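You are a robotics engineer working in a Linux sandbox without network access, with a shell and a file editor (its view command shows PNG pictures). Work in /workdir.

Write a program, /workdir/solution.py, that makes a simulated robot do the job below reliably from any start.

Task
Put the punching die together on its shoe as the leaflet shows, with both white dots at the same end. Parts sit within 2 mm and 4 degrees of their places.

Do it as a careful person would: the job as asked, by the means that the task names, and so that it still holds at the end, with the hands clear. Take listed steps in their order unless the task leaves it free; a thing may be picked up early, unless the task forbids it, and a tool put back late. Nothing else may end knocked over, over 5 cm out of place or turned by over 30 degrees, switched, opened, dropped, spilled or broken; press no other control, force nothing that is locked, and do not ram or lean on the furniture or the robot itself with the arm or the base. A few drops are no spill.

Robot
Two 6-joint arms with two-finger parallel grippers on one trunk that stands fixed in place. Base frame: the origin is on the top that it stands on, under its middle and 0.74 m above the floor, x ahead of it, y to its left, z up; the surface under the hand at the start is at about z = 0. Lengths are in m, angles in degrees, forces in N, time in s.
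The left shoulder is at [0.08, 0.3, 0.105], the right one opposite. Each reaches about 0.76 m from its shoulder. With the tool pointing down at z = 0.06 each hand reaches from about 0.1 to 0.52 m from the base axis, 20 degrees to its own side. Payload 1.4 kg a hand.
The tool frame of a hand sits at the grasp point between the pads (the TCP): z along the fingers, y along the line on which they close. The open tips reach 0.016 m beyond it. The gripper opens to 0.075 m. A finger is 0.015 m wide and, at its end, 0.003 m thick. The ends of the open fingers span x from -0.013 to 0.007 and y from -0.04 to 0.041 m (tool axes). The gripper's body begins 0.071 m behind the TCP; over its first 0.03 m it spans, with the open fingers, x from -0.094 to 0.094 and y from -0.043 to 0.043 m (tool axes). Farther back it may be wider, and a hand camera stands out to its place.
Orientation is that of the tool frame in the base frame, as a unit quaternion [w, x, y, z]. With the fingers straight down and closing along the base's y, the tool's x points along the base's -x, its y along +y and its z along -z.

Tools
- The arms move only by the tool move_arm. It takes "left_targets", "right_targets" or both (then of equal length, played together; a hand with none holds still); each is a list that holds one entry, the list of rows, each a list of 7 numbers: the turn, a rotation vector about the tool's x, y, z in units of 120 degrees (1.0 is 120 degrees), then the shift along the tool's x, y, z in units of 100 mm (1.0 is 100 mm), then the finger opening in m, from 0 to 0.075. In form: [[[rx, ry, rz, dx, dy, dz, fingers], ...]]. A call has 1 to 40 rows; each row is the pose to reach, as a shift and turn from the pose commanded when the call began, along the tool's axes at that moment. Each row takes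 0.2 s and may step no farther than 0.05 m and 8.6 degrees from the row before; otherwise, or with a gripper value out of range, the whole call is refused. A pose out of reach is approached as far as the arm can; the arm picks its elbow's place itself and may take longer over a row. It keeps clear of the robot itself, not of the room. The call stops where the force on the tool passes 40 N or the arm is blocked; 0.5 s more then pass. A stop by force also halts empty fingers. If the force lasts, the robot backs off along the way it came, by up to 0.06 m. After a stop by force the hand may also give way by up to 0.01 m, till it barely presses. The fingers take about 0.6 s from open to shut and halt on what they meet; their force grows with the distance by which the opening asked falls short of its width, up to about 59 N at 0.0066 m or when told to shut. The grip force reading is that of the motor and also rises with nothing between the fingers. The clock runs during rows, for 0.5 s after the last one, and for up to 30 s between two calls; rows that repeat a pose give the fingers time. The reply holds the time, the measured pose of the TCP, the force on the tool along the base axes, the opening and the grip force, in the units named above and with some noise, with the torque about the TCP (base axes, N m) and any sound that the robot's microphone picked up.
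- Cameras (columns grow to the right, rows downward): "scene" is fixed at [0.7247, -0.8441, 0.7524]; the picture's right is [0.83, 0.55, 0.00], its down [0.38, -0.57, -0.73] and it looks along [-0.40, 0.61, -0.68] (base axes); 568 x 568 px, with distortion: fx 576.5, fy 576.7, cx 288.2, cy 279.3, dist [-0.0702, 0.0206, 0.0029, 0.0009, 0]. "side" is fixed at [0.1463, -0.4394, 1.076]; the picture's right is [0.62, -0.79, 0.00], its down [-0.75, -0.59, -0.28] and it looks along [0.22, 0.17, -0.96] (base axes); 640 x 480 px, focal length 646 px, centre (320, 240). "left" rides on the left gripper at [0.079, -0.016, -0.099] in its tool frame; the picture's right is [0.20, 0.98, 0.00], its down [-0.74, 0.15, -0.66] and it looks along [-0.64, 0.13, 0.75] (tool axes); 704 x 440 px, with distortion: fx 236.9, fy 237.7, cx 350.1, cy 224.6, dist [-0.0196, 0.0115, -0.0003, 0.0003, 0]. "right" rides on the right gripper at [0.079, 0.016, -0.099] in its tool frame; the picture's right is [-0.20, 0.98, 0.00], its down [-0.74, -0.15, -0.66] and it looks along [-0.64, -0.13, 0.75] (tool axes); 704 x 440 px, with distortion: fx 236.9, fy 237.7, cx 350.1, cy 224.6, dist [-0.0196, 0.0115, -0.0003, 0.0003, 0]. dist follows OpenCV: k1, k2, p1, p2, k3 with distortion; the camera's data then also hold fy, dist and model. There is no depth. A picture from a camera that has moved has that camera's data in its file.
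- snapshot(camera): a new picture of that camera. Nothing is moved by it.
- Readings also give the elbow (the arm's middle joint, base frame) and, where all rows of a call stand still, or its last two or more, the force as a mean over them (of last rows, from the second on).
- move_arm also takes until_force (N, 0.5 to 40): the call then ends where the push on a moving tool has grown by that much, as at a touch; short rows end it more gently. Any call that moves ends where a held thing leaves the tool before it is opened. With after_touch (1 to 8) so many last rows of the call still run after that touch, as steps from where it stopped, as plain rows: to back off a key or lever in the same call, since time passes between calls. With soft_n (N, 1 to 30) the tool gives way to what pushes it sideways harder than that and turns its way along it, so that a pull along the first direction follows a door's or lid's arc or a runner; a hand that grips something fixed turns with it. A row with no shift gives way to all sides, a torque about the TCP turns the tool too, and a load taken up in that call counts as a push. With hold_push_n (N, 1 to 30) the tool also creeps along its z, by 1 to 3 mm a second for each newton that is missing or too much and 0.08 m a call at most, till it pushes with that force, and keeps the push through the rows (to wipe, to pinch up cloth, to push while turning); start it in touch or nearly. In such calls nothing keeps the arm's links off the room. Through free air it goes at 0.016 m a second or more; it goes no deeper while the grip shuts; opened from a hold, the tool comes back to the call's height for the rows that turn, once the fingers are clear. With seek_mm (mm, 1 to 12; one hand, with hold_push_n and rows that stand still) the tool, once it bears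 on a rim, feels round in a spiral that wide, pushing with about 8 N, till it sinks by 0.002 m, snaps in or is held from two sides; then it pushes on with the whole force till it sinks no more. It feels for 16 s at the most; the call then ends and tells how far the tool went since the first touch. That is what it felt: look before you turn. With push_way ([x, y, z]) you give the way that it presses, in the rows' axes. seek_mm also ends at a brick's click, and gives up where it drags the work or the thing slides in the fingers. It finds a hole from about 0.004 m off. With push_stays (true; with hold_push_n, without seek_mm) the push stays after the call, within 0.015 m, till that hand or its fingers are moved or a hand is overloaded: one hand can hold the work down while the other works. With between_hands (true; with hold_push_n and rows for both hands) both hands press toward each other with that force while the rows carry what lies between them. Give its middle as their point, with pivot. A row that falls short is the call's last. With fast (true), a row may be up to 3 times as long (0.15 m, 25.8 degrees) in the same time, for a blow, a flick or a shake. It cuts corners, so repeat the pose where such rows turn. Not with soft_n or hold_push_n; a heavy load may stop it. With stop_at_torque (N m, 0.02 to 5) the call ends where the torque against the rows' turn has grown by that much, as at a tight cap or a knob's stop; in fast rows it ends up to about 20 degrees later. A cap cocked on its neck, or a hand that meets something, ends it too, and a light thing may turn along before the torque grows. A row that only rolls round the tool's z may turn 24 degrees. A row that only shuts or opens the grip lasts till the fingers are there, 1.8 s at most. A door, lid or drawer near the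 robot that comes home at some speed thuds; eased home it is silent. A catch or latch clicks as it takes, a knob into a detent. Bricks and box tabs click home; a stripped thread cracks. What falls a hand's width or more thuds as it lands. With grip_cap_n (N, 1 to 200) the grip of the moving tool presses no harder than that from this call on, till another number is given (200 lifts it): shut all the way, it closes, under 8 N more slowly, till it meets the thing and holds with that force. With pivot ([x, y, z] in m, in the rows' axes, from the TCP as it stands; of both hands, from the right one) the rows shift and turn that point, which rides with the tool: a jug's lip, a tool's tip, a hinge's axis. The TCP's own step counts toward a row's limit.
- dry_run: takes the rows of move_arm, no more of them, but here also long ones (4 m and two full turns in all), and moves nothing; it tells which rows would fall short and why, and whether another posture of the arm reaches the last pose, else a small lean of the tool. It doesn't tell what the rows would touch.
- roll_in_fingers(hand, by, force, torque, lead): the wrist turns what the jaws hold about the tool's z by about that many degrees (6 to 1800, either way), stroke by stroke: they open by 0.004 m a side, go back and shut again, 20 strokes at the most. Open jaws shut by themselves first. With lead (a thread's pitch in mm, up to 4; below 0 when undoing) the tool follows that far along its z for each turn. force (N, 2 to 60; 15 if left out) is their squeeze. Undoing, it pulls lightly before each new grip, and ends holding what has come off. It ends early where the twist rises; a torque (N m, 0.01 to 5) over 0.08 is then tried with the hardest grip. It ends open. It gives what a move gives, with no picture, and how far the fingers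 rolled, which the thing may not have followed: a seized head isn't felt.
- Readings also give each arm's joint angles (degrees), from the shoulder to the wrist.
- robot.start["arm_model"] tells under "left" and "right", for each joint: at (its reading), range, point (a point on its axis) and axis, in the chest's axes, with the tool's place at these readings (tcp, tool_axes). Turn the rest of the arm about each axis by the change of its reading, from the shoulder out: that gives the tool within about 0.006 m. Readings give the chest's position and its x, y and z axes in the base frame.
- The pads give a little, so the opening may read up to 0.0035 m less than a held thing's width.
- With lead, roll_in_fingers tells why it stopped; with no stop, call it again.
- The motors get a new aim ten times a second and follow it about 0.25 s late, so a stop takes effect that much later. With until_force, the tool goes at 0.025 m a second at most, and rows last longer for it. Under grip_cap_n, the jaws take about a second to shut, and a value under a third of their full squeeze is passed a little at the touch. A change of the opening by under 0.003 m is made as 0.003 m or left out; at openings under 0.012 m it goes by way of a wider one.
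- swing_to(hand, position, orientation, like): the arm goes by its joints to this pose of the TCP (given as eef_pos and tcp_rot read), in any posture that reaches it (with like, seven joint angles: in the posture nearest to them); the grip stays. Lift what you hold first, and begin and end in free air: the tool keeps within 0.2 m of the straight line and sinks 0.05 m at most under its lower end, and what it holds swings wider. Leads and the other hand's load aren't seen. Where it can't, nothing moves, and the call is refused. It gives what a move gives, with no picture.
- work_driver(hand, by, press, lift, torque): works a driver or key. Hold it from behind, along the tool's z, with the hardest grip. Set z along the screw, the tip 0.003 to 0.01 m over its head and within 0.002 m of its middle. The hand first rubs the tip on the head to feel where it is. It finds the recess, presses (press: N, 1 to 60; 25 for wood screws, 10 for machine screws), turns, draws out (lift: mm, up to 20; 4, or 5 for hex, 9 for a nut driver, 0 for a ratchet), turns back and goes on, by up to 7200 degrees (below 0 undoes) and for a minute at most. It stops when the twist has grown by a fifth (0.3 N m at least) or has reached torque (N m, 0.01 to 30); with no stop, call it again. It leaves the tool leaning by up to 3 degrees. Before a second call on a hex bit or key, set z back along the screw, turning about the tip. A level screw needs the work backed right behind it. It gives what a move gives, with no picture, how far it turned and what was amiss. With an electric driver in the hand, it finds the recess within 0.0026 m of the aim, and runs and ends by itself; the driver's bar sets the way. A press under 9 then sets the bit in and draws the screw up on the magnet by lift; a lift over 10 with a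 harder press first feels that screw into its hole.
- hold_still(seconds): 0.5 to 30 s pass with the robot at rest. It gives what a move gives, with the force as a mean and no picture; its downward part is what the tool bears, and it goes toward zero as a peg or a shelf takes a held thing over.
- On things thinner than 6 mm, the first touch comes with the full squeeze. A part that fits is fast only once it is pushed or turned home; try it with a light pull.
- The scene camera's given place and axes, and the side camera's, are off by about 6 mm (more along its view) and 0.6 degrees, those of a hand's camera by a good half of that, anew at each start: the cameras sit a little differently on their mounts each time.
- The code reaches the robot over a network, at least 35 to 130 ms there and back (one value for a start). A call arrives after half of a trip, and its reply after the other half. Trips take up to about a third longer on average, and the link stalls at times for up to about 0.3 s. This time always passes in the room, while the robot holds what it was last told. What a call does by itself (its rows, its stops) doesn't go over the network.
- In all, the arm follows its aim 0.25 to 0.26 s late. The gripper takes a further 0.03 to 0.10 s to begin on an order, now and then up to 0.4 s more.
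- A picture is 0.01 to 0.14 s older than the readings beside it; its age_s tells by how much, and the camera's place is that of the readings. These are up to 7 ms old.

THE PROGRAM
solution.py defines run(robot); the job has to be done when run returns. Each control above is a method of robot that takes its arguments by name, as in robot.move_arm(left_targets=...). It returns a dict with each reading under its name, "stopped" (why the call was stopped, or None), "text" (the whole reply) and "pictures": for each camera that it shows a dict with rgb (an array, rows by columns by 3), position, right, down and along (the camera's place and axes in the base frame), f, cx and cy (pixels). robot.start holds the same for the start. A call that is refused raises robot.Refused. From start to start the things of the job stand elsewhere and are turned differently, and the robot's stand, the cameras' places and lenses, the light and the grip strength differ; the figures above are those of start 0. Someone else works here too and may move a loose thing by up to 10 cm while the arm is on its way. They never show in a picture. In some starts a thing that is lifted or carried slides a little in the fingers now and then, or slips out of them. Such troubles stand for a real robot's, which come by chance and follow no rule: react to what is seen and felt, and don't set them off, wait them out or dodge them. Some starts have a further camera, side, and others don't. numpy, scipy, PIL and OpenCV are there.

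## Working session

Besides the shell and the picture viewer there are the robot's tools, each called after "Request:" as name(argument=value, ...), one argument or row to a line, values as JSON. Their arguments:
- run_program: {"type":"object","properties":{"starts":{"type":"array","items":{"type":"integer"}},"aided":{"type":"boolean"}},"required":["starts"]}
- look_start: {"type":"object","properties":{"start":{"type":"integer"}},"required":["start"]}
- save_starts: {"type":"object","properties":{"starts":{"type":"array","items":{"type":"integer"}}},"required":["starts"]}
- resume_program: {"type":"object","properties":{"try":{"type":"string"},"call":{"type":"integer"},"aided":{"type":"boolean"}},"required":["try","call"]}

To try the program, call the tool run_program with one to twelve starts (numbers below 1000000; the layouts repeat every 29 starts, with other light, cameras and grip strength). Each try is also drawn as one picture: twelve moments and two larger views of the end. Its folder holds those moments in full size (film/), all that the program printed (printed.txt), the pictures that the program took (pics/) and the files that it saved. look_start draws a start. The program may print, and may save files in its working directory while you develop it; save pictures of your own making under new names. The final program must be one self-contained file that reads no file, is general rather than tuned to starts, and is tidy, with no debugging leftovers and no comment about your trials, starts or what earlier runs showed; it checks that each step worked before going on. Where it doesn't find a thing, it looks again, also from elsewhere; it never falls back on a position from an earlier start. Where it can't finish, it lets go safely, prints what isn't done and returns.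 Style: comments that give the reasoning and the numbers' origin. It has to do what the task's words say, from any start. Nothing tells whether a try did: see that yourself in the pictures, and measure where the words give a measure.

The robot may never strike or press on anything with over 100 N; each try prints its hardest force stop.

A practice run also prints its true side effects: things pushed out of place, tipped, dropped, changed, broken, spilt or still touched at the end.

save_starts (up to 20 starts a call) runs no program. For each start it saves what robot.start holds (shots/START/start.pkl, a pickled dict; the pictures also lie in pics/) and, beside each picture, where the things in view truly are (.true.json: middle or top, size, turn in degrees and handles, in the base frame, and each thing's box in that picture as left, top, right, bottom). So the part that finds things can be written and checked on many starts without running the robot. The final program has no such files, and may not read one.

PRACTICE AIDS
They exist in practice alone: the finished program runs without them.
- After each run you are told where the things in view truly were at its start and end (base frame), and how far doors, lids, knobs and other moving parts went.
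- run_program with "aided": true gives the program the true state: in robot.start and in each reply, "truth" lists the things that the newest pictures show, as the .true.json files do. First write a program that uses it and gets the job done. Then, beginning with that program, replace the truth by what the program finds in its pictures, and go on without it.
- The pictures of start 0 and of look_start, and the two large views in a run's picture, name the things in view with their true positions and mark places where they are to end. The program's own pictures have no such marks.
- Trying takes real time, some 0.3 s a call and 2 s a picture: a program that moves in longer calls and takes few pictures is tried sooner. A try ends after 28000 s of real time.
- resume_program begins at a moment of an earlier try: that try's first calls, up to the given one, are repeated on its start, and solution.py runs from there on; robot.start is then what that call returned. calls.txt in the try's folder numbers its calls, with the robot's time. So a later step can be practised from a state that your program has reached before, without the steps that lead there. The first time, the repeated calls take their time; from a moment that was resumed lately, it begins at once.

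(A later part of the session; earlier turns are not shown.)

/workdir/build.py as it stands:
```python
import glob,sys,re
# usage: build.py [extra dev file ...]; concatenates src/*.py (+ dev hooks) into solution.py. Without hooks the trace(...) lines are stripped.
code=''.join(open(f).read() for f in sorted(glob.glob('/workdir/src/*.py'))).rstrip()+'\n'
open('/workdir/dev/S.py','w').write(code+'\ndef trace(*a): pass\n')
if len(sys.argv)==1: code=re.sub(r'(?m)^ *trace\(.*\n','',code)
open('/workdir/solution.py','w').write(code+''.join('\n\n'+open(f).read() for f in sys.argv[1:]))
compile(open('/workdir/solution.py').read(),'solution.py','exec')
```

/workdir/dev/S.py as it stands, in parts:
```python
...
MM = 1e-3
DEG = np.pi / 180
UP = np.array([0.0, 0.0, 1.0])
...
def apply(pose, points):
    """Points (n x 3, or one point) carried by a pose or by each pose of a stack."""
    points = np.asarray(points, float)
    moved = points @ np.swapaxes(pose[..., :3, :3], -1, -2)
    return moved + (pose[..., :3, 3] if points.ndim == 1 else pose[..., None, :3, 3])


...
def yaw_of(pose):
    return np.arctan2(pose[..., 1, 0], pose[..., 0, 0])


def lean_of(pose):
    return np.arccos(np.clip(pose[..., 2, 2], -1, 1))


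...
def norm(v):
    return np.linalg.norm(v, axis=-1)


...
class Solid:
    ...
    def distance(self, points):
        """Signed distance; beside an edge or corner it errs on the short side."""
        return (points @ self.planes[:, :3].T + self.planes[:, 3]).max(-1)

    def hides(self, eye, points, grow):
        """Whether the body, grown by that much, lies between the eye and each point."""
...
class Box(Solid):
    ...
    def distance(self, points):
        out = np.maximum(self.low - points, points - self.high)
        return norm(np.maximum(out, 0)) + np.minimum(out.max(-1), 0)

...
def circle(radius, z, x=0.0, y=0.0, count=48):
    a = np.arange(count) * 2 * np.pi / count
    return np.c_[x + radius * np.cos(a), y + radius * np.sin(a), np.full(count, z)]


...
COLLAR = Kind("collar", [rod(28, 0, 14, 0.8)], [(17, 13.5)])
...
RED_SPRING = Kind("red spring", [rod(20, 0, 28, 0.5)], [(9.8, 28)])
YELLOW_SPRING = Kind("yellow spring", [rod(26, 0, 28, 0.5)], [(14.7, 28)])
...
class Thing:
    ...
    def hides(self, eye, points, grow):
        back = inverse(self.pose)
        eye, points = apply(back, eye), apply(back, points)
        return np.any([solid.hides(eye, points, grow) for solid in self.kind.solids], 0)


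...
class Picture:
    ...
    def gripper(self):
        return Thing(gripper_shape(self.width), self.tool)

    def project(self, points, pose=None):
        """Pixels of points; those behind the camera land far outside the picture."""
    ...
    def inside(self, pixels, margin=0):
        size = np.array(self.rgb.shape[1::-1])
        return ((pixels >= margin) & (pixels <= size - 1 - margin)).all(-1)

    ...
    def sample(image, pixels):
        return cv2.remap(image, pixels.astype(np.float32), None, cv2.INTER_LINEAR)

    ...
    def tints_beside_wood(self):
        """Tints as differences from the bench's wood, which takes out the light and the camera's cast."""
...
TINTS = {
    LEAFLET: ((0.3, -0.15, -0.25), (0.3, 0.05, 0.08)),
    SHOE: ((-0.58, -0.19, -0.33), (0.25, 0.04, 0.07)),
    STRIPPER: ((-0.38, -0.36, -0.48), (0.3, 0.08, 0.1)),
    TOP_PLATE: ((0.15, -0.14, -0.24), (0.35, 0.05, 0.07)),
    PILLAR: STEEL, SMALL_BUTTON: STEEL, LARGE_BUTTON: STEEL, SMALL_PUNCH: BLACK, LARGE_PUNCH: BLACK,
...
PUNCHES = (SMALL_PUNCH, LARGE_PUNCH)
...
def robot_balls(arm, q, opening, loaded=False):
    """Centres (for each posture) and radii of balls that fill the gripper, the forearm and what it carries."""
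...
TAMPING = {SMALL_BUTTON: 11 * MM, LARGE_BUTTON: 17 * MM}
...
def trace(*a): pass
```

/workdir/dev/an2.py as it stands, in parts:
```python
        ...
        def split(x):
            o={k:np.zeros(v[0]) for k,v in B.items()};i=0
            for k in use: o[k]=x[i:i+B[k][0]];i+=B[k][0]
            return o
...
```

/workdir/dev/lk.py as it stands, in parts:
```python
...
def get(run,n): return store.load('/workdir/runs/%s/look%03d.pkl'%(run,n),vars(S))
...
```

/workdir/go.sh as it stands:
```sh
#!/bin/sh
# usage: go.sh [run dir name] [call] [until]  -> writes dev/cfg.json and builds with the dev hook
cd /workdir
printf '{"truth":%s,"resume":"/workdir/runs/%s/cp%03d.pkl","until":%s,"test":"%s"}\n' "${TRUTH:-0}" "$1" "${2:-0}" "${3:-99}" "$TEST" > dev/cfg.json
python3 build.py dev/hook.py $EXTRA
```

```bash
cd /workdir && cat src/40_arm.py
```

```text
# ---------------------------------------------------------------------------
# One arm: what its readings mean, and how to bring it where it should be.
# ---------------------------------------------------------------------------

class Trouble(Exception):
    """A step did not go as planned; the message says what was seen or felt."""


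class Hopeless(Exception):
    """The job cannot be finished."""


# Friction holds each joint back like a dead band, of these half-widths in the readings of a reversal.
PLAY = np.array([0.06, 0.22, 0.17, 0.5, 0.3, 0.4]) * DEG
SCATTER = np.array([0.3, 0.6, 1.1, 0.8, 0.5, 0.5]) * DEG  # how far the same move differs from one time to the next
STIFFNESS = np.array([430, 430, 430, 15, 15, 15])  # N m per radian by which a joint's command is ahead of its reading
FLEX = MM / 6  # per newton, the links bend by this much more than the readings tell
HARDEST_PUSH = 32  # N, as read: a push fit takes up to 25, friction up to 6, and at 40 the robot stops
RUN_UP = np.array([0.25, 0.4, 0.7, 0.6, 0.4, 0.5]) * DEG  # a turn that surely takes up a joint's play
WRIST_LAG = np.array([0, 0, 0, 0.6, 0.6, 0.6])  # in rows: the wrist settles about 0.12 s later than the arm
# Joint ranges less 3 degrees, by which a command may run ahead. The elbow is straight at 14 degrees,
# and from 160 on the robot may refuse to fold it.
LOWEST = np.array([-140, -85, 22, -85, -85, -115]) * DEG
HIGHEST = np.array([140, 115, 154, 85.5, 85, 115]) * DEG
FOLDED = np.array([0, -15, 82, 81, 0, 0]) * DEG  # the hand is 0.27 m up and within 0.29 m of its base
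PAD = np.array([2, 0, 12]) * MM  # a point near the fingertip that has pad all round it
# An arm's errors: six joint offsets, the sag of joints 2 to 4 under a unit of gravity_loads, and the turn
# and shift of its camera's mount and of its base. Spreads and usual values are as calibrations give them.
OFFSETS, SAG, MOUNT, BASE = slice(0, 6), slice(6, 9), slice(9, 15), slice(15, 21)
ERROR_SPREAD = np.r_[np.array([0.5, 1, 1, 3, 3, 3, 0.3, 0.3, 0.4, 0.4, 0.4, 0.4]) * DEG, np.array([4, 4, 7]) * MM,
                     np.array([0.3, 0.7, 0.1]) * DEG, np.array([8, 5, 3]) * MM]
USUAL_ERRORS = np.r_[np.zeros(6), np.array([0.25, 0.15, 0.95]) * DEG, np.zeros(7), -0.8 * DEG, np.zeros(4)]
ROW_SHIFT, ROW_TURN = 0.046, 8 * DEG  # a row may step 0.05 m and 8.6 degrees
TRAVEL_STEP = 0.035


def within_range(q, slack=0.0):
    return ((q > LOWEST - slack) & (q < HIGHEST + slack)).all(-1)


def gravity_loads(q):
    """The arm's own weight on joints 2 to 4, roughly in proportion to the links' masses."""
    wrist = 0.5 * np.sin(q[..., 1] + q[..., 2] + q[..., 3])
    elbow = wrist + np.sin(q[..., 1] + q[..., 2] - ELBOW_BEND)
    zero = np.zeros_like(wrist)
    return np.stack([zero, elbow + 1.2 * np.sin(q[..., 1]), elbow, wrist, zero, zero], -1)


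def joint_errors(q, errors):
    """True minus read joint angles."""
    return errors[OFFSETS] + gravity_loads(q) * np.r_[0, errors[SAG], 0, 0]


def base_error(hand, errors):
    return shift(arm_base(hand)) @ twist(errors[BASE]) @ shift(-arm_base(hand))


def true_tool(hand, q, errors):
    return base_error(hand, errors) @ forward(hand, q + joint_errors(q, errors))


def pose_from_axes(axes, position):
    pose = shift(np.array(position, float))
    pose[:3, :3] = Rotation.from_matrix(np.transpose(axes)).as_matrix()
    return pose


def given_camera_pose(data):
    return pose_from_axes([data["right"], data["down"], data["along"]], data["position"])


class Arm:
    def __init__(self, robot, hand):
        self.robot, self.hand = robot, hand
        model = robot.start["arm_model"][hand]
        tool = pose_from_axes(model["tool_axes"], np.add(model["tcp"], [0, 0, arm_base(hand)[2]]))
        self.given_mount = inverse(tool) @ given_camera_pose(robot.start["pictures"][hand])
        self.errors = USUAL_ERRORS.copy()
        self.local = np.eye(4)  # what the latest picture shows beyond these errors
        self.q = joints_for(hand, tool)
        self.aim = self.q.copy()  # the commanded pose, as joint angles
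        self.goal = self.q.copy()  # the readings that this command was meant to give
        self.way = np.zeros(6)  # the sense in which each joint turned last
        self.bias = np.zeros(6)  # command minus reading, apart from friction and load
        self.opening = self.width = OPEN
        self.force = self.time = 0.0
        self.angles = robot.start[hand + "_joint angles"]  # as the robot gives them
        self.held = None  # the thing in the fingers
        self.in_hand = None  # and its pose in the tool frame
        self.dead_ends = []  # postures that it could not get to
        self.parked = FOLDED - [25 * DEG * SIDE[hand], 0, 0, 0, 0, 0]  # turned away from the other arm

    @property
    def mount(self):
        return self.given_mount @ twist(self.errors[MOUNT])

    @property
    def pose(self):
        return self.pose_at(self.q)

    def pose_at(self, q):
        """Where the tool truly is at these readings."""
        return self.local @ true_tool(self.hand, q, self.errors)

    def joints_at(self, pose):
        true = joints_for(self.hand, inverse(self.local @ base_error(self.hand, self.errors)) @ pose)
        return true - joint_errors(true - self.errors[OFFSETS], self.errors)

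    def read(self, reply):
        """The position is read more finely than the joints, so they are worked out from it."""
        w, x, y, z = reply[self.hand + "_tcp_rot"]
        tool = shift(np.array(reply[self.hand + "_eef_pos"], float))
        tool[:3, :3] = Rotation.from_quat([x, y, z, w]).as_matrix()
        self.angles, self.time = reply[self.hand + "_joint angles"], reply["time_s"]
        a, s = self.angles, SIDE[self.hand]
        coarse = np.array([a[0] * s, a[1], a[3], a[4], (a[5] - 90) * s, a[6] * s]) * DEG
        have = forward(self.hand, coarse)
        miss = np.r_[untwist(tool @ inverse(have))[:3], tool[:3, 3] - have[:3, 3]]
        weight = 1 / np.repeat([0.07 * DEG, 0.08 * MM], 3)
        rows = np.vstack([jacobian(self.hand, coarse) * weight[:, None], np.eye(6) / (0.04 * DEG)])
        self.q = coarse + np.linalg.lstsq(rows, np.r_[miss * weight, np.zeros(6)], rcond=None)[0]
        self.width, self.force = reply[self.hand + "_width"], norm(reply[self.hand + "_wrist_force"])
        if self.held:
            self.held.pose = self.pose @ self.in_hand

    def lead_for(self, q, point, force):
        """How far the command has to be ahead of the joints for a point of the tool to press straight down."""
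        lever = forward(self.hand, q)[:3, :3] @ point
        return -force * np.r_[np.cross(lever, UP), UP] @ jacobian(self.hand, q) / STIFFNESS

    def rows_between(self, a, b, step, turn):
        tools = forward(self.hand, np.linspace(a, b, 9))
        moves = untwist(inverse(tools[:-1]) @ tools[1:])
        return int(max(8 * norm(moves[:, 3:]).max() / step, 8 * norm(moves[:, :3]).max() / turn) * 0.999) + 1

    def aim_afresh(self):
        """Rows count from the command, which cannot be read. A swing to where the tool already is makes it known again."""
        self.aim, self.goal = self.q.copy(), self.q.copy()
        self.way, self.bias = np.zeros(6), np.zeros(6)
        tool = forward(self.hand, self.q)
        orientation = np.roll(Rotation.from_matrix(tool[:3, :3]).as_quat(), 1)
        # If the swing is refused, the command still lies close to the readings.
        with contextlib.suppress(self.robot.Refused):
            self.read(self.robot.swing_to(hand=self.hand, position=tool[:3, 3].tolist(),
                                          orientation=orientation.tolist(), like=list(self.angles)))
        trace("note", "aim afresh", (self.q - self.aim) / DEG)

    def play(self, aims, **options):
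        """Sends joint aims as rows; 22 rows at most turn the tool by less than half a turn."""
        aims = np.clip(aims, np.minimum(LOWEST - 2 * DEG, self.aim), np.maximum(HIGHEST + 2 * DEG, self.aim))
        aims = np.vstack([np.linspace(a, b, self.rows_between(a, b, ROW_SHIFT, ROW_TURN) + 1)[1:]
                          for a, b in zip([self.aim] + list(aims), aims)])
        for first in range(0, len(aims), 22):
            chunk = aims[first:first + 22]
            steps = untwist(inverse(forward(self.hand, self.aim)) @ forward(self.hand, chunk))
            rows = np.c_[steps[:, :3] / (120 * DEG), steps[:, 3:] / 0.1, np.full(len(chunk), self.opening)]
            try:
                reply = self.robot.move_arm(**{self.hand + "_targets": [rows.tolist()]}, **options)
            except self.robot.Refused as refusal:
                self.goal = self.q.copy()
                raise Trouble(f"a move was refused: {refusal}") from refusal
            self.read(reply)
            # A row that falls short ends the call as well, though it does not count as a stop.
            ended = reply["stopped"] or next((f"{key}: {reply[key]}" for key in reply if "out of reach" in key), None)
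            if ended:
                self.aim_afresh()
                raise Trouble(ended)
            self.aim = chunk[-1]

    def follow(self, goals, step=TRAVEL_STEP, rest=2, free=True):
        """Goes through these readings, with each joint's command ahead by its friction, its lag and its load.

        In free air what is left over is allowed for from then on; of mere scatter, only a third.
        """
        path, ways, turning_from = [self.goal], [], self.q if free else self.goal
        for goal in goals:
            change = goal - turning_from
            self.way = np.where(abs(change) > 0.004 * DEG, np.sign(change), self.way)
            count = self.rows_between(path[-1], goal, step, 0.8 * ROW_TURN)
            shares = np.linspace(0, 1, count + 1)[1:]
            if count > 2:  # short steps at both ends keep the load from swinging
                shares = np.r_[shares[0] / 3, shares[:-1], 1 - shares[0] / 3, 1]
            path += list(path[-1] + (goal - path[-1]) * shares[:, None])
            ways += [self.way] * len(shares)
            turning_from = goal
        self.goal = path[-1]
        path, ways = np.array(path + path[-1:] * rest), np.array(ways + ways[-1:] * rest)
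        aims = path[1:] + self.bias + PLAY * ways + WRIST_LAG * np.gradient(path, axis=0)[1:]
        if self.held:
            middle = apply(self.in_hand, self.held.kind.height / 2 * UP)
            aims -= [self.lead_for(q, middle, self.held.kind.weight) for q in path[1:]]
        self.play(aims)
        if free:
            miss = self.goal - self.q
            self.bias = np.clip(self.bias + miss - 0.65 * np.clip(miss, -SCATTER, SCATTER), -3 * DEG, 3 * DEG)

    def reach(self, poses, partly=False):
        """The readings for these poses; with partly, for as many of them as come before the first one out of reach."""
        goals = self.joints_at(poses)
        good = within_range(goals, 2 * DEG)
        if partly:
            return goals[np.cumprod(good) > 0]
        if not good.all():
            raise Trouble(f"out of the {self.hand} arm's reach")
        return goals

    def glide(self, pose, step=0.012, rest=2, free=True, partly=False):
        """Goes straight to a pose close by, by that step a row."""
        start = self.pose_at(self.goal)
        move = untwist(inverse(start) @ pose)
        shares = np.linspace(0, 1, int(norm(move[3:]) / step) + 2)[1:]
        goals = self.reach(start @ twist(shares[:, None] * move), partly)
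        if len(goals):
            self.follow(goals, 2 * step, rest, free)
        trace("steer", self, pose, free)

    def come_down(self, pose, height=6 * MM):
        """Reaches a pose from above, with every joint already turning as it will on the way farther down.

        Small corrections drown in the joints' play. Made again from above, the same way repeats to a millimetre.
        """
        goal, above, below = self.reach(shift(np.outer([0, height, -3 * MM], UP)) @ pose)
        way = np.where(below < goal, -1, 1)
        start = goal - way * np.maximum((goal - above) * way, RUN_UP)
        self.follow([start, start, (start + 2 * goal) / 3, goal], 0.012, rest=3)
        trace("down", self, pose, True)

    def press(self, point, force):
        """Presses straight down with a point of the tool; gives that point's height.

        A command that merely lies deeper would not do: the soft wrist gives way, and the push turns sideways.
        """
        aim = self.q + self.bias + self.lead_for(self.q, point, force)
        self.play([(self.aim + aim) / 2, aim, aim, aim])
        self.goal = self.q.copy()
        trace("press", self, point, force)
        return apply(self.pose, point)[2] + force * FLEX

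    def relax(self):
        """Takes the force off what the tool touches, so that nothing springs away when the fingers open.

        A few newtons do no harm and are left, as the scatter of a new command may lift a part off its seat.
        """
        height, miss = self.pose[2, 3], (self.pose - self.pose_at(self.goal))[:3, 3]
        if norm(miss[:2]) > 1.5 * MM or miss[2] > 3.5 * MM:
            for force in (1, 3, 5):
                self.press(PAD, force)
                if self.pose[2, 3] < height + max(miss[2], 0) / 3 + MM:  # a third of the miss is the links' bend
                    break

    def press_home(self, point, height):
        """Presses no harder than it takes to keep the point going, until it has stopped at that height."""
        force, before = 14, np.inf
        for _ in range(20):
            now = self.press(point, force)
            if now < height - 3 * MM:  # there is nothing under it
                break
            if now > before - MM:
                if now < height + 0.5 * MM or self.force > HARDEST_PUSH or force > 1.4 * HARDEST_PUSH:
                    break
                force += 4
            before = now
        for force in (force / 2, -1, -1):
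            self.press(point, force)

    def set_opening(self, opening, squeeze=200):
        """The squeeze (N) is the fingers' full one unless it is given."""
        self.opening = float(np.clip(opening, 0, OPEN))
        self.play([self.aim] * (4 if squeeze == 200 else 7), grip_cap_n=squeeze)
```

```bash
cd /workdir && cat > dev/q6.py <<'E'
from lk import *
job,p=get('037_start435',386)[:2]
arm=p.arm
for t in job.bench.things: print(t.kind.name,np.round(t.middle/MM),round(yaw_of(t.pose)/DEG),round(lean_of(t.pose)/DEG,1))
print('tool',np.round(p.tool,3))
c,r=robot_balls(arm,arm.q,arm.opening)
o=np.argsort(c[:,2]-r)[:14]
for i in o: print(np.round(apply(inverse(arm.pose),c[i])/MM),np.round(c[i]/MM),r[i]/MM,round((c[i,2]-r[i])/MM,1))
for t in job.bench.things:
    g=t.distance(c)-r;i=g.argmin()
    if g[i]<.05: print(t.kind.name,round(g[i]/MM,1),np.round(apply(inverse(arm.pose),c[i])/MM),r[i]/MM)
print(np.round(arm.q/DEG,1))
E
cd dev && python3 q6.py; grep -n -i "stopped" ../runs/037_start435/calls.txt | head; sed -n '383,388p' ../runs/037_start435/calls.txt | cut -c1-300; cat ../dev/drop.py; cat ../dev/tracer.py 2>/dev/null | head -5; ls ../dev | tr '\n' ' '
```

```text
leaflet [625.   1. 133.] -49 0.0
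shoe [ 542. -190.   12.] -48 0.0
stripper plate [ 543. -190.   43.] -48 0.3
top plate [ 413. -519.   23.] 144 0.0
pillar [ 592. -245.   61.] -48 0.0
pillar [ 493. -135.   61.] -48 0.0
rack [233. -60.  13.] -45 0.0
red spring [ 526. -172.   60.] -48 0.3
collar [ 592. -245.   31.] -48 0.0
large button [ 559. -209.   19.] -48 0.0
collar [ 493. -135.   31.] -48 0.0
yellow spring [ 559. -208.   60.] -48 0.4
small button [ 526. -172.   19.] -48 0.0
small punch [ 526. -172.   61.] -48 0.1
large punch [ 391. -256.   10.] 99 81.3
tool [[ 0.13 -0.99  0.1   0.39]
 [-0.82 -0.16 -0.55 -0.22]
 [ 0.56 -0.01 -0.83  0.04]
 [ 0.    0.    0.    1.  ]]
[-2. 21. 14.] [ 367. -229.   22.] 1.5 20.1
[ -2. -20.  14.] [ 408. -222.   22.] 1.5 20.4
[-6. 21.  9.] [ 365. -223.   24.] 2.2 21.7
[ -6. -21.   9.] [ 407. -216.   24.] 2.2 22.0
[ 2. 21. 15.] [ 368. -232.   24.] 1.5 22.4
[  2. -20.  14.] [ 408. -226.   24.] 1.5 22.6
[-12.  22.   2.] [ 363. -214.   26.] 3.0 23.3
[-12. -22.   2.] [ 407. -207.   27.] 3.0 23.6
[ 6. 21. 15.] [ 368. -235.   26.] 1.5 24.3
[  6. -20.  15.] [ 409. -229.   26.] 1.5 24.6
[ 0. 21.  9.] [ 366. -228.   27.] 2.2 25.1
[-89.  24. -55.] [ 346. -120.   30.] 5.0 25.2
[  0. -21.   9.] [ 408. -221.   28.] 2.2 25.3
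[-21.  23.  -8.] [ 360. -201.   30.] 4.0 25.5
shoe 32.7 [-50. -32. -53.] 13.0
rack 13.0 [-89.  24. -55.] 5.0
large punch 9.7 [ 2. 21. 15.] 1.5
[ 33.7  31.6  98.3  65.9  29.3 -57.8]
383 704.1 s move_arm
384 705.2 s move_arm
385 706.0 s swing_to
386 706.1 s snapshot
387 707.7 s move_arm
388 709.5 s move_arm
_take=Job.take
DROPPED=collections.Counter()
def take(self,thing,carry):
    _take(self,thing,carry)
    k=thing.kind;arm=self.arm
    if k in PUNCHES and not getattr(thing,'was_dropped',0):
        thing.was_dropped=1;DROPPED[k]+=1
        if k is PILLAR and DROPPED[k]==2:
            self.travel(hovering(self.bench.spot_for(arm)@inverse(arm.in_hand),k))
        if k is PILLAR and DROPPED[k]==1:
            arm.glide(shift(0.006,0.004,0)@arm.pose)
        say('DROP',k.name)
        arm.set_opening(arm.width+0.012);arm.set_opening(0)
        raise Trouble('the held thing left the tool (test)')
Job.take=take
C.pkl S.py __pycache__ an1.py an2.py an3.py an4.py ba.py c2.py c3.py cfg.json col.py cov.py d1.py dims.py dn.py drop.py ed.py edge0.py f1.py fin.py fing.py fing2.py fit1.py gain.py held.py hook.py hook_id.py hook_survey.py hp.py hp2.py hp3.py hp4.py hs.py hs2.py idp.py kin.py l1.py l2.py leaf.py lk.py lk2.py lk3.py ls1.py m1.py o1.py o2.py p1.py pl1.py pl2.py plot.py prof.py q1.py q2.py q3.py q4.py q5.py q6.py sl.py st.py store.py sum.sh sv.py t1.py t385.py tests.py tprobe.py tr.sh tries.py tries2.py vis0.py w1.py x1.py x2.py x3.py x4.py 
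```

```bash
cd /workdir
sed -n 1,110p src/50_pictures.py; sed -n 1,90p src/20_solids.py | grep -n "def circle" -A6; cat dev/store.py | head -40
```

```text
# ---------------------------------------------------------------------------
# Pictures, and the calibration of the arms from the grain of the bench top.
# ---------------------------------------------------------------------------

GAMMA = 2.2
SIFT = cv2.SIFT_create(1200, contrastThreshold=0.01, edgeThreshold=12)


def tints(rgb):
    """Log brightness, red over green, and green over blue."""
    level = np.log(rgb + 4)
    return level @ np.array([[1 / 3, 1, 0], [1 / 3, -1, 1], [1 / 3, 0, -1]], np.float32)


class Picture:
    def __init__(self, arm, data):
        self.arm, self.rgb = arm, data["rgb"]
        self.focal = np.array([data["f"], data.get("fy", data["f"])])
        self.centre = np.array([data["cx"], data["cy"]]) - 0.5  # pixel middles lie on whole numbers here
        self.dist = np.array(data.get("dist", np.zeros(5)), float)
        self.q = joints_for(arm.hand, given_camera_pose(data) @ inverse(arm.given_mount))
        if np.isnan(self.q).any():
            self.q = arm.q
        self.pose = arm.pose_at(self.q) @ arm.mount
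        self.width = arm.width
        self.own = np.zeros(6)  # this picture's turn and shift beyond the arm's errors

    @property
    def eye(self):
        return self.pose[:3, 3]

    @property
    def tool(self):
        return self.pose @ inverse(self.arm.mount)

    @property
    def gripper(self):
        return Thing(gripper_shape(self.width), self.tool)

    def project(self, points, pose=None):
        """Pixels of points; those behind the camera land far outside the picture."""
        pose = self.pose if pose is None else pose
        local = (points - pose[:3, 3]) @ pose[:3, :3]
        ahead = local[..., 2] > 0.005
        depth = np.where(ahead, local[..., 2], 1)
        a, b = np.where(ahead, local[..., 0] / depth, 9), local[..., 1] / depth
        k1, k2, p1, p2, k3 = self.dist
        r = np.minimum(a * a + b * b, 4)
        gain = 1 + r * (k1 + r * (k2 + r * k3))
        return np.stack([a * gain + 2 * p1 * a * b + p2 * (r + 2 * a * a),
                         b * gain + p1 * (r + 2 * b * b) + 2 * p2 * a * b], -1) * self.focal + self.centre

    def rays(self, pixels):
        """Directions in the camera's frame, scaled to a depth of 1."""
        matrix = np.array([[self.focal[0], 0, self.centre[0]], [0, self.focal[1], self.centre[1]], [0, 0, 1]])
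        flat = cv2.undistortPoints(np.asarray(pixels, float).reshape(-1, 1, 2), matrix, self.dist)[:, 0]
        return np.c_[flat, np.ones(len(flat))]

    def inside(self, pixels, margin=0):
        size = np.array(self.rgb.shape[1::-1])
        return ((pixels >= margin) & (pixels <= size - 1 - margin)).all(-1)

    @staticmethod
    def sample(image, pixels):
        return cv2.remap(image, pixels.astype(np.float32), None, cv2.INTER_LINEAR)

    def clear_of_gripper(self):
        mask = np.ones(self.rgb.shape[:2], np.uint8)
        for solid in gripper_shape(self.width).solids:
            outline = cv2.convexHull(self.project(solid.points, self.arm.mount).astype(np.int32))
            cv2.fillConvexPoly(mask, outline, 0)
        return cv2.erode(mask, np.ones((5, 5), np.uint8))

    def tints_beside_wood(self):
        """Tints as differences from the bench's wood, which takes out the light and the camera's cast."""
        tint = tints(self.rgb.astype(np.float32))
        rows, columns = np.mgrid[4:tint.shape[0]:8, 4:tint.shape[1]:8].reshape(2, -1)
        looks_down = self.rays(np.c_[columns, rows]) @ self.pose[2, :3] < -0.4
        some = tint[rows, columns][looks_down]
        woody = some[(abs(some[:, 1] - 0.22) < 0.17) & (abs(some[:, 2] - 0.42) < 0.27) & (some[:, 0] > 3.8)]
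        return tint - (np.median(woody, 0) if len(woody) > 20 else np.float32([4.8, 0.2, 0.4]))

    def wood(self):
        tint = cv2.GaussianBlur(self.tints_beside_wood(), (0, 0), 1)
        return ((abs(tint) < [0.7, 0.05, 0.11]).all(-1) & (self.clear_of_gripper() > 0)).astype(np.float32)

    def find_grain(self):
        """Features of the wood, taken in a view from straight above so that all pictures agree."""
        height = self.eye[2]
        self.cell, half = max(height / 300, 0.7 * MM), 300
        middle = self.eye[:2] + self.pose[:2, 2] * height
        steps = np.arange(-half, half) * self.cell
        spots = np.stack(np.broadcast_arrays(middle[0] + steps[:, None], middle[1] + steps, 0.0), -1)
        pixels = self.project(spots)
        valid = ((self.sample(self.wood(), pixels) > 0.99) & (norm(spots - self.eye) < 2.4 * height)).astype(np.float32)
        grey = np.log(self.sample(self.rgb.mean(2, dtype=np.float32), pixels) + 4)
        shade = cv2.GaussianBlur(grey * valid, (0, 0), 12) / (cv2.GaussianBlur(valid, (0, 0), 12) + 1e-6)
        view = np.clip(128 + 700 * (grey - shade) * valid, 0, 255).astype(np.uint8)
        found = SIFT.detect(view, cv2.erode(valid.astype(np.uint8), np.ones((11, 11), np.uint8)))
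        found = [cv2.KeyPoint(*k.pt, k.size, 0, k.response, k.octave)
                 for k in {k.pt: k for k in found if k.size < 14}.values()]
        self.grain = np.zeros((0, 3))
        if len(found) >= 10:
            found, marks = SIFT.compute(view, found)
            cells = np.array([k.pt[::-1] for k in found]) - 0.25 - half
            self.grain = np.c_[middle + cells * self.cell, np.zeros(len(cells))]
            self.grain_marks = np.sqrt(marks / (marks.sum(1, keepdims=True) + 1e-6)).astype(np.float16)
            self.grain_rays = self.rays(self.project(self.grain))


55:def circle(radius, z, x=0.0, y=0.0, count=48):
56-    a = np.arange(count) * 2 * np.pi / count
57-    return np.c_[x + radius * np.cos(a), y + radius * np.sin(a), np.full(count, z)]
58-
59-
60-class Cylinder(Solid):
61-    def __init__(self, diameter, z0, z1, bevel=0.0):
import zlib,pickle,os,numpy as np
def dump(obj,path,G,robot):
    names={id(v):k for k,v in G.items() if isinstance(v,G['Kind']) or (isinstance(v,type) and v.__module__==G['Kind'].__module__)}
    class P(pickle.Pickler):
        def persistent_id(s,o):
            if o is robot: return ('robot',)
            if id(o) in names: return ('g',names[id(o)])
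            if isinstance(o,np.ndarray) and o.dtype==np.uint8 and o.shape==(440,704,3):
                k=zlib.crc32(o[::9].tobytes())
                if k not in SAVED:
                    f=os.path.abspath('rgb%08x.npy'%k);np.save(f,o);SAVED[k]=(f,None)
                return ('rgb',SAVED[k][0])
            if isinstance(o,np.ndarray) and o.dtype==np.float32 and o.shape[:2]==(440,704): return ('none',)
            if isinstance(o,np.ndarray) and o.dtype in(np.float32,np.float16) and o.ndim==2 and o.shape[1]==128:
                if id(o) not in SAVED:
                    f=os.path.abspath('mark%03d.npy'%len(SAVED));np.save(f,o);SAVED[id(o)]=(f,o)
                return ('rgb',SAVED[id(o)][0])
    with open(path,'wb') as f: P(f).dump(obj)
SAVED={};LOADED={}
def load(path,G,robot=None):
    class U(pickle.Unpickler):
        def persistent_load(s,p):
            if p[0]=='robot': return robot
            if p[0]=='g': return G[p[1]]
            if p[0]=='none': return None
            if p[1] not in LOADED:
                o=LOADED[p[1]]=np.load(p[1]);SAVED[id(o)]=(p[1],o)
            return LOADED[p[1]]
    with open(path,'rb') as f: return U(f).load()
```

```bash
cd /workdir && cat > dev/q7.py <<'E'
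from lk import *
import re,collections
def share(thing,p,others,tint):
    k=thing.kind
    bore=norm(k.rims[0][0,:2]) if k.rims else 0
    ring=apply(thing.pose,circle((bore+k.radius)/2,k.height,count=24))
    px=p.project(ring)
    seen=p.inside(px,2)&~p.gripper.hides(p.eye,ring,MM)
    for o in others:
        if o is not thing and o.kind not in PUNCHES and o.kind is not k: seen&=~o.hides(p.eye,ring+MM*UP,0)
    if seen.sum()<6: return np.nan
    m,s=np.float32(TINTS[k])
    t=p.sample(tint,px[seen][None])[0]
    return np.exp(-0.25*(((t-m)/s)**2).sum(1)).mean(), np.median(t,0)
R=collections.defaultdict(list)
for d in sorted(glob.glob('/workdir/runs/03[467]_start*')):
    r=d.split('/')[-1]
    calls=[int(l.split()[0]) for l in open(d+'/trace.txt') if 'note proud' in l]
    for n in calls:
        try: job,p=get(r,n)[:2]
        except Exception as e: continue
        store.LOADED.clear();store.SAVED.clear()
        tint=p.tints_beside_wood()
        nxt=next((i for i,s in enumerate(job.seats) if not s.thing),11)
        for i,s in enumerate(job.seats):
            if s.kind in (RED_SPRING,YELLOW_SPRING) and nxt>=6 and nxt<11:
                st='absent' if i>nxt else 'bare' if i+2>nxt else 'punch'
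            elif s.kind in PUNCHES and 7<nxt<11 and i-2<=nxt:
                st='absent' if i>nxt else 'there'
            elif s.kind is COLLAR and 3<=nxt<6 and (i>=nxt):
                st='absent' if i>nxt else 'there'
            elif s.kind in TAMPING and nxt<2 and i>=nxt:
                st='absent' if i>nxt else 'there'
            else: continue
            v=share(Thing(s.kind,s.pose),p,job.assembly,tint)
            if v==v: R[s.kind.name,st].append((v[0],r[-3:],n,v[1]))
for k,v in sorted(R.items()):
    v.sort(key=lambda x:x[0]);a=np.array([x[0] for x in v])
    print(k,len(a),np.percentile(a,[0,5,50,95,100]),'lo',[(round(float(x[0]),2),)+x[1:3] for x in v[:3]],'hi',[(round(float(x[0]),2),)+x[1:3] for x in v[-3:]],np.median([x[3] for x in v],0))
E
cd dev && python3 ../build.py >/dev/null; ../go.sh none 0 >/dev/null 2>&1; cd /workdir && ./go.sh none 0; cd dev && time python3 q7.py
```

```text
('collar', 'absent') 51 [0. 0. 0. 0. 0.] lo [(0.0, '432', 192), (0.0, '432', 228), (0.0, '422', 188)] hi [(0.0, '411', 215), (0.0, '425', 166), (0.0, '435', 206)] [-0.68 -0.19 -0.34]
('collar', 'there') 47 [0.69 0.7  0.79 0.86 0.88] lo [(0.69, '430', 274), (0.7, '421', 199), (0.7, '437', 190)] hi [(0.86, '417', 274), (0.87, '427', 302), (0.88, '428', 210)] [-0.68  0.2   0.4 ]
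('large button', 'absent') 32 [0.05 0.1  0.15 0.33 0.46] lo [(0.05, '416', 109), (0.09, '433', 98), (0.1, '417', 84)] hi [(0.24, '413', 80), (0.45, '432', 104), (0.46, '432', 85)] [-0.77 -0.21 -0.37]
('large button', 'there') 28 [0.74 0.86 0.92 0.97 0.98] lo [(0.74, '422', 117), (0.86, '429', 140), (0.86, '433', 141)] hi [(0.97, '428', 126), (0.97, '413', 118), (0.98, '430', 179)] [-0.21 -0.15 -0.25]
('large punch', 'absent') 47 [0.   0.   0.01 0.11 0.42] lo [(0.0, '436', 416), (0.0, '413', 336), (0.0, '423', 321)] hi [(0.11, '437', 329), (0.12, '425', 300), (0.42, '435', 303)] [-0.45  0.05  0.36]
('large punch', 'there') 24 [0.   0.07 0.83 0.92 0.97] lo [(0.0, '435', 416), (0.0, '435', 424), (0.49, '416', 386)] hi [(0.92, '434', 574), (0.92, '419', 361), (0.97, '436', 466)] [-1.22 -0.14 -0.31]
('red spring', 'absent') 23 [0.   0.   0.   0.01 0.01] lo [(0.0, '431', 289), (0.0, '433', 305), (0.0, '411', 281)] hi [(0.01, '435', 261), (0.01, '420', 285), (0.01, '413', 257)] [-0.37 -0.34 -0.46]
('red spring', 'bare') 44 [0.05 0.54 0.66 0.77 0.88] lo [(0.05, '434', 543), (0.45, '423', 269), (0.54, '431', 315)] hi [(0.77, '436', 367), (0.8, '435', 303), (0.88, '428', 316)] [-0.57  0.77 -0.16]
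('red spring', 'punch') 47 [0.01 0.02 0.05 0.13 0.17] lo [(0.01, '411', 419), (0.02, '435', 424), (0.02, '431', 454)] hi [(0.14, '429', 432), (0.17, '422', 378), (0.17, '422', 329)] [-1.24 -0.01 -0.29]
('small button', 'there') 32 [0.85 0.86 0.92 0.97 0.98] lo [(0.85, '417', 84), (0.85, '417', 82), (0.87, '429', 83)] hi [(0.97, '425', 80), (0.97, '418', 89), (0.98, '430', 101)] [-0.19 -0.15 -0.25]
('small punch', 'absent') 15 [0.   0.   0.01 0.61 0.87] lo [(0.0, '411', 323), (0.0, '434', 311), (0.0, '431', 336)] hi [(0.3, '418', 329), (0.5, '435', 303), (0.87, '434', 543)] [-0.52  0.02 -0.18]
('small punch', 'there') 47 [0.32 0.62 0.83 0.93 0.95] lo [(0.32, '425', 362), (0.49, '416', 386), (0.62, '430', 439)] hi [(0.94, '434', 360), (0.94, '419', 330), (0.95, '419', 361)] [-1.23 -0.14 -0.31]
('yellow spring', 'absent') 45 [0.   0.   0.   0.09 0.19] lo [(0.0, '416', 274), (0.0, '431', 289), (0.0, '423', 249)] hi [(0.1, '416', 301), (0.14, '428', 316), (0.19, '429', 295)] [-0.38 -0.32 -0.44]
('yellow spring', 'bare') 47 [0.51 0.66 0.85 0.97 0.98] lo [(0.51, '422', 291), (0.66, '423', 289), (0.66, '413', 305)] hi [(0.98, '417', 421), (0.98, '425', 331), (0.98, '428', 368)] [-0.29  0.07  0.75]
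('yellow spring', 'punch') 24 [0.   0.   0.   0.66 0.78] lo [(0.0, '416', 386), (0.0, '419', 361), (0.0, '432', 428)] hi [(0.04, '429', 432), (0.77, '435', 416), (0.78, '435', 424)] [-1.23 -0.09 -0.23]
real	0m4.307s
user	0m2.628s
sys	0m1.008s
```

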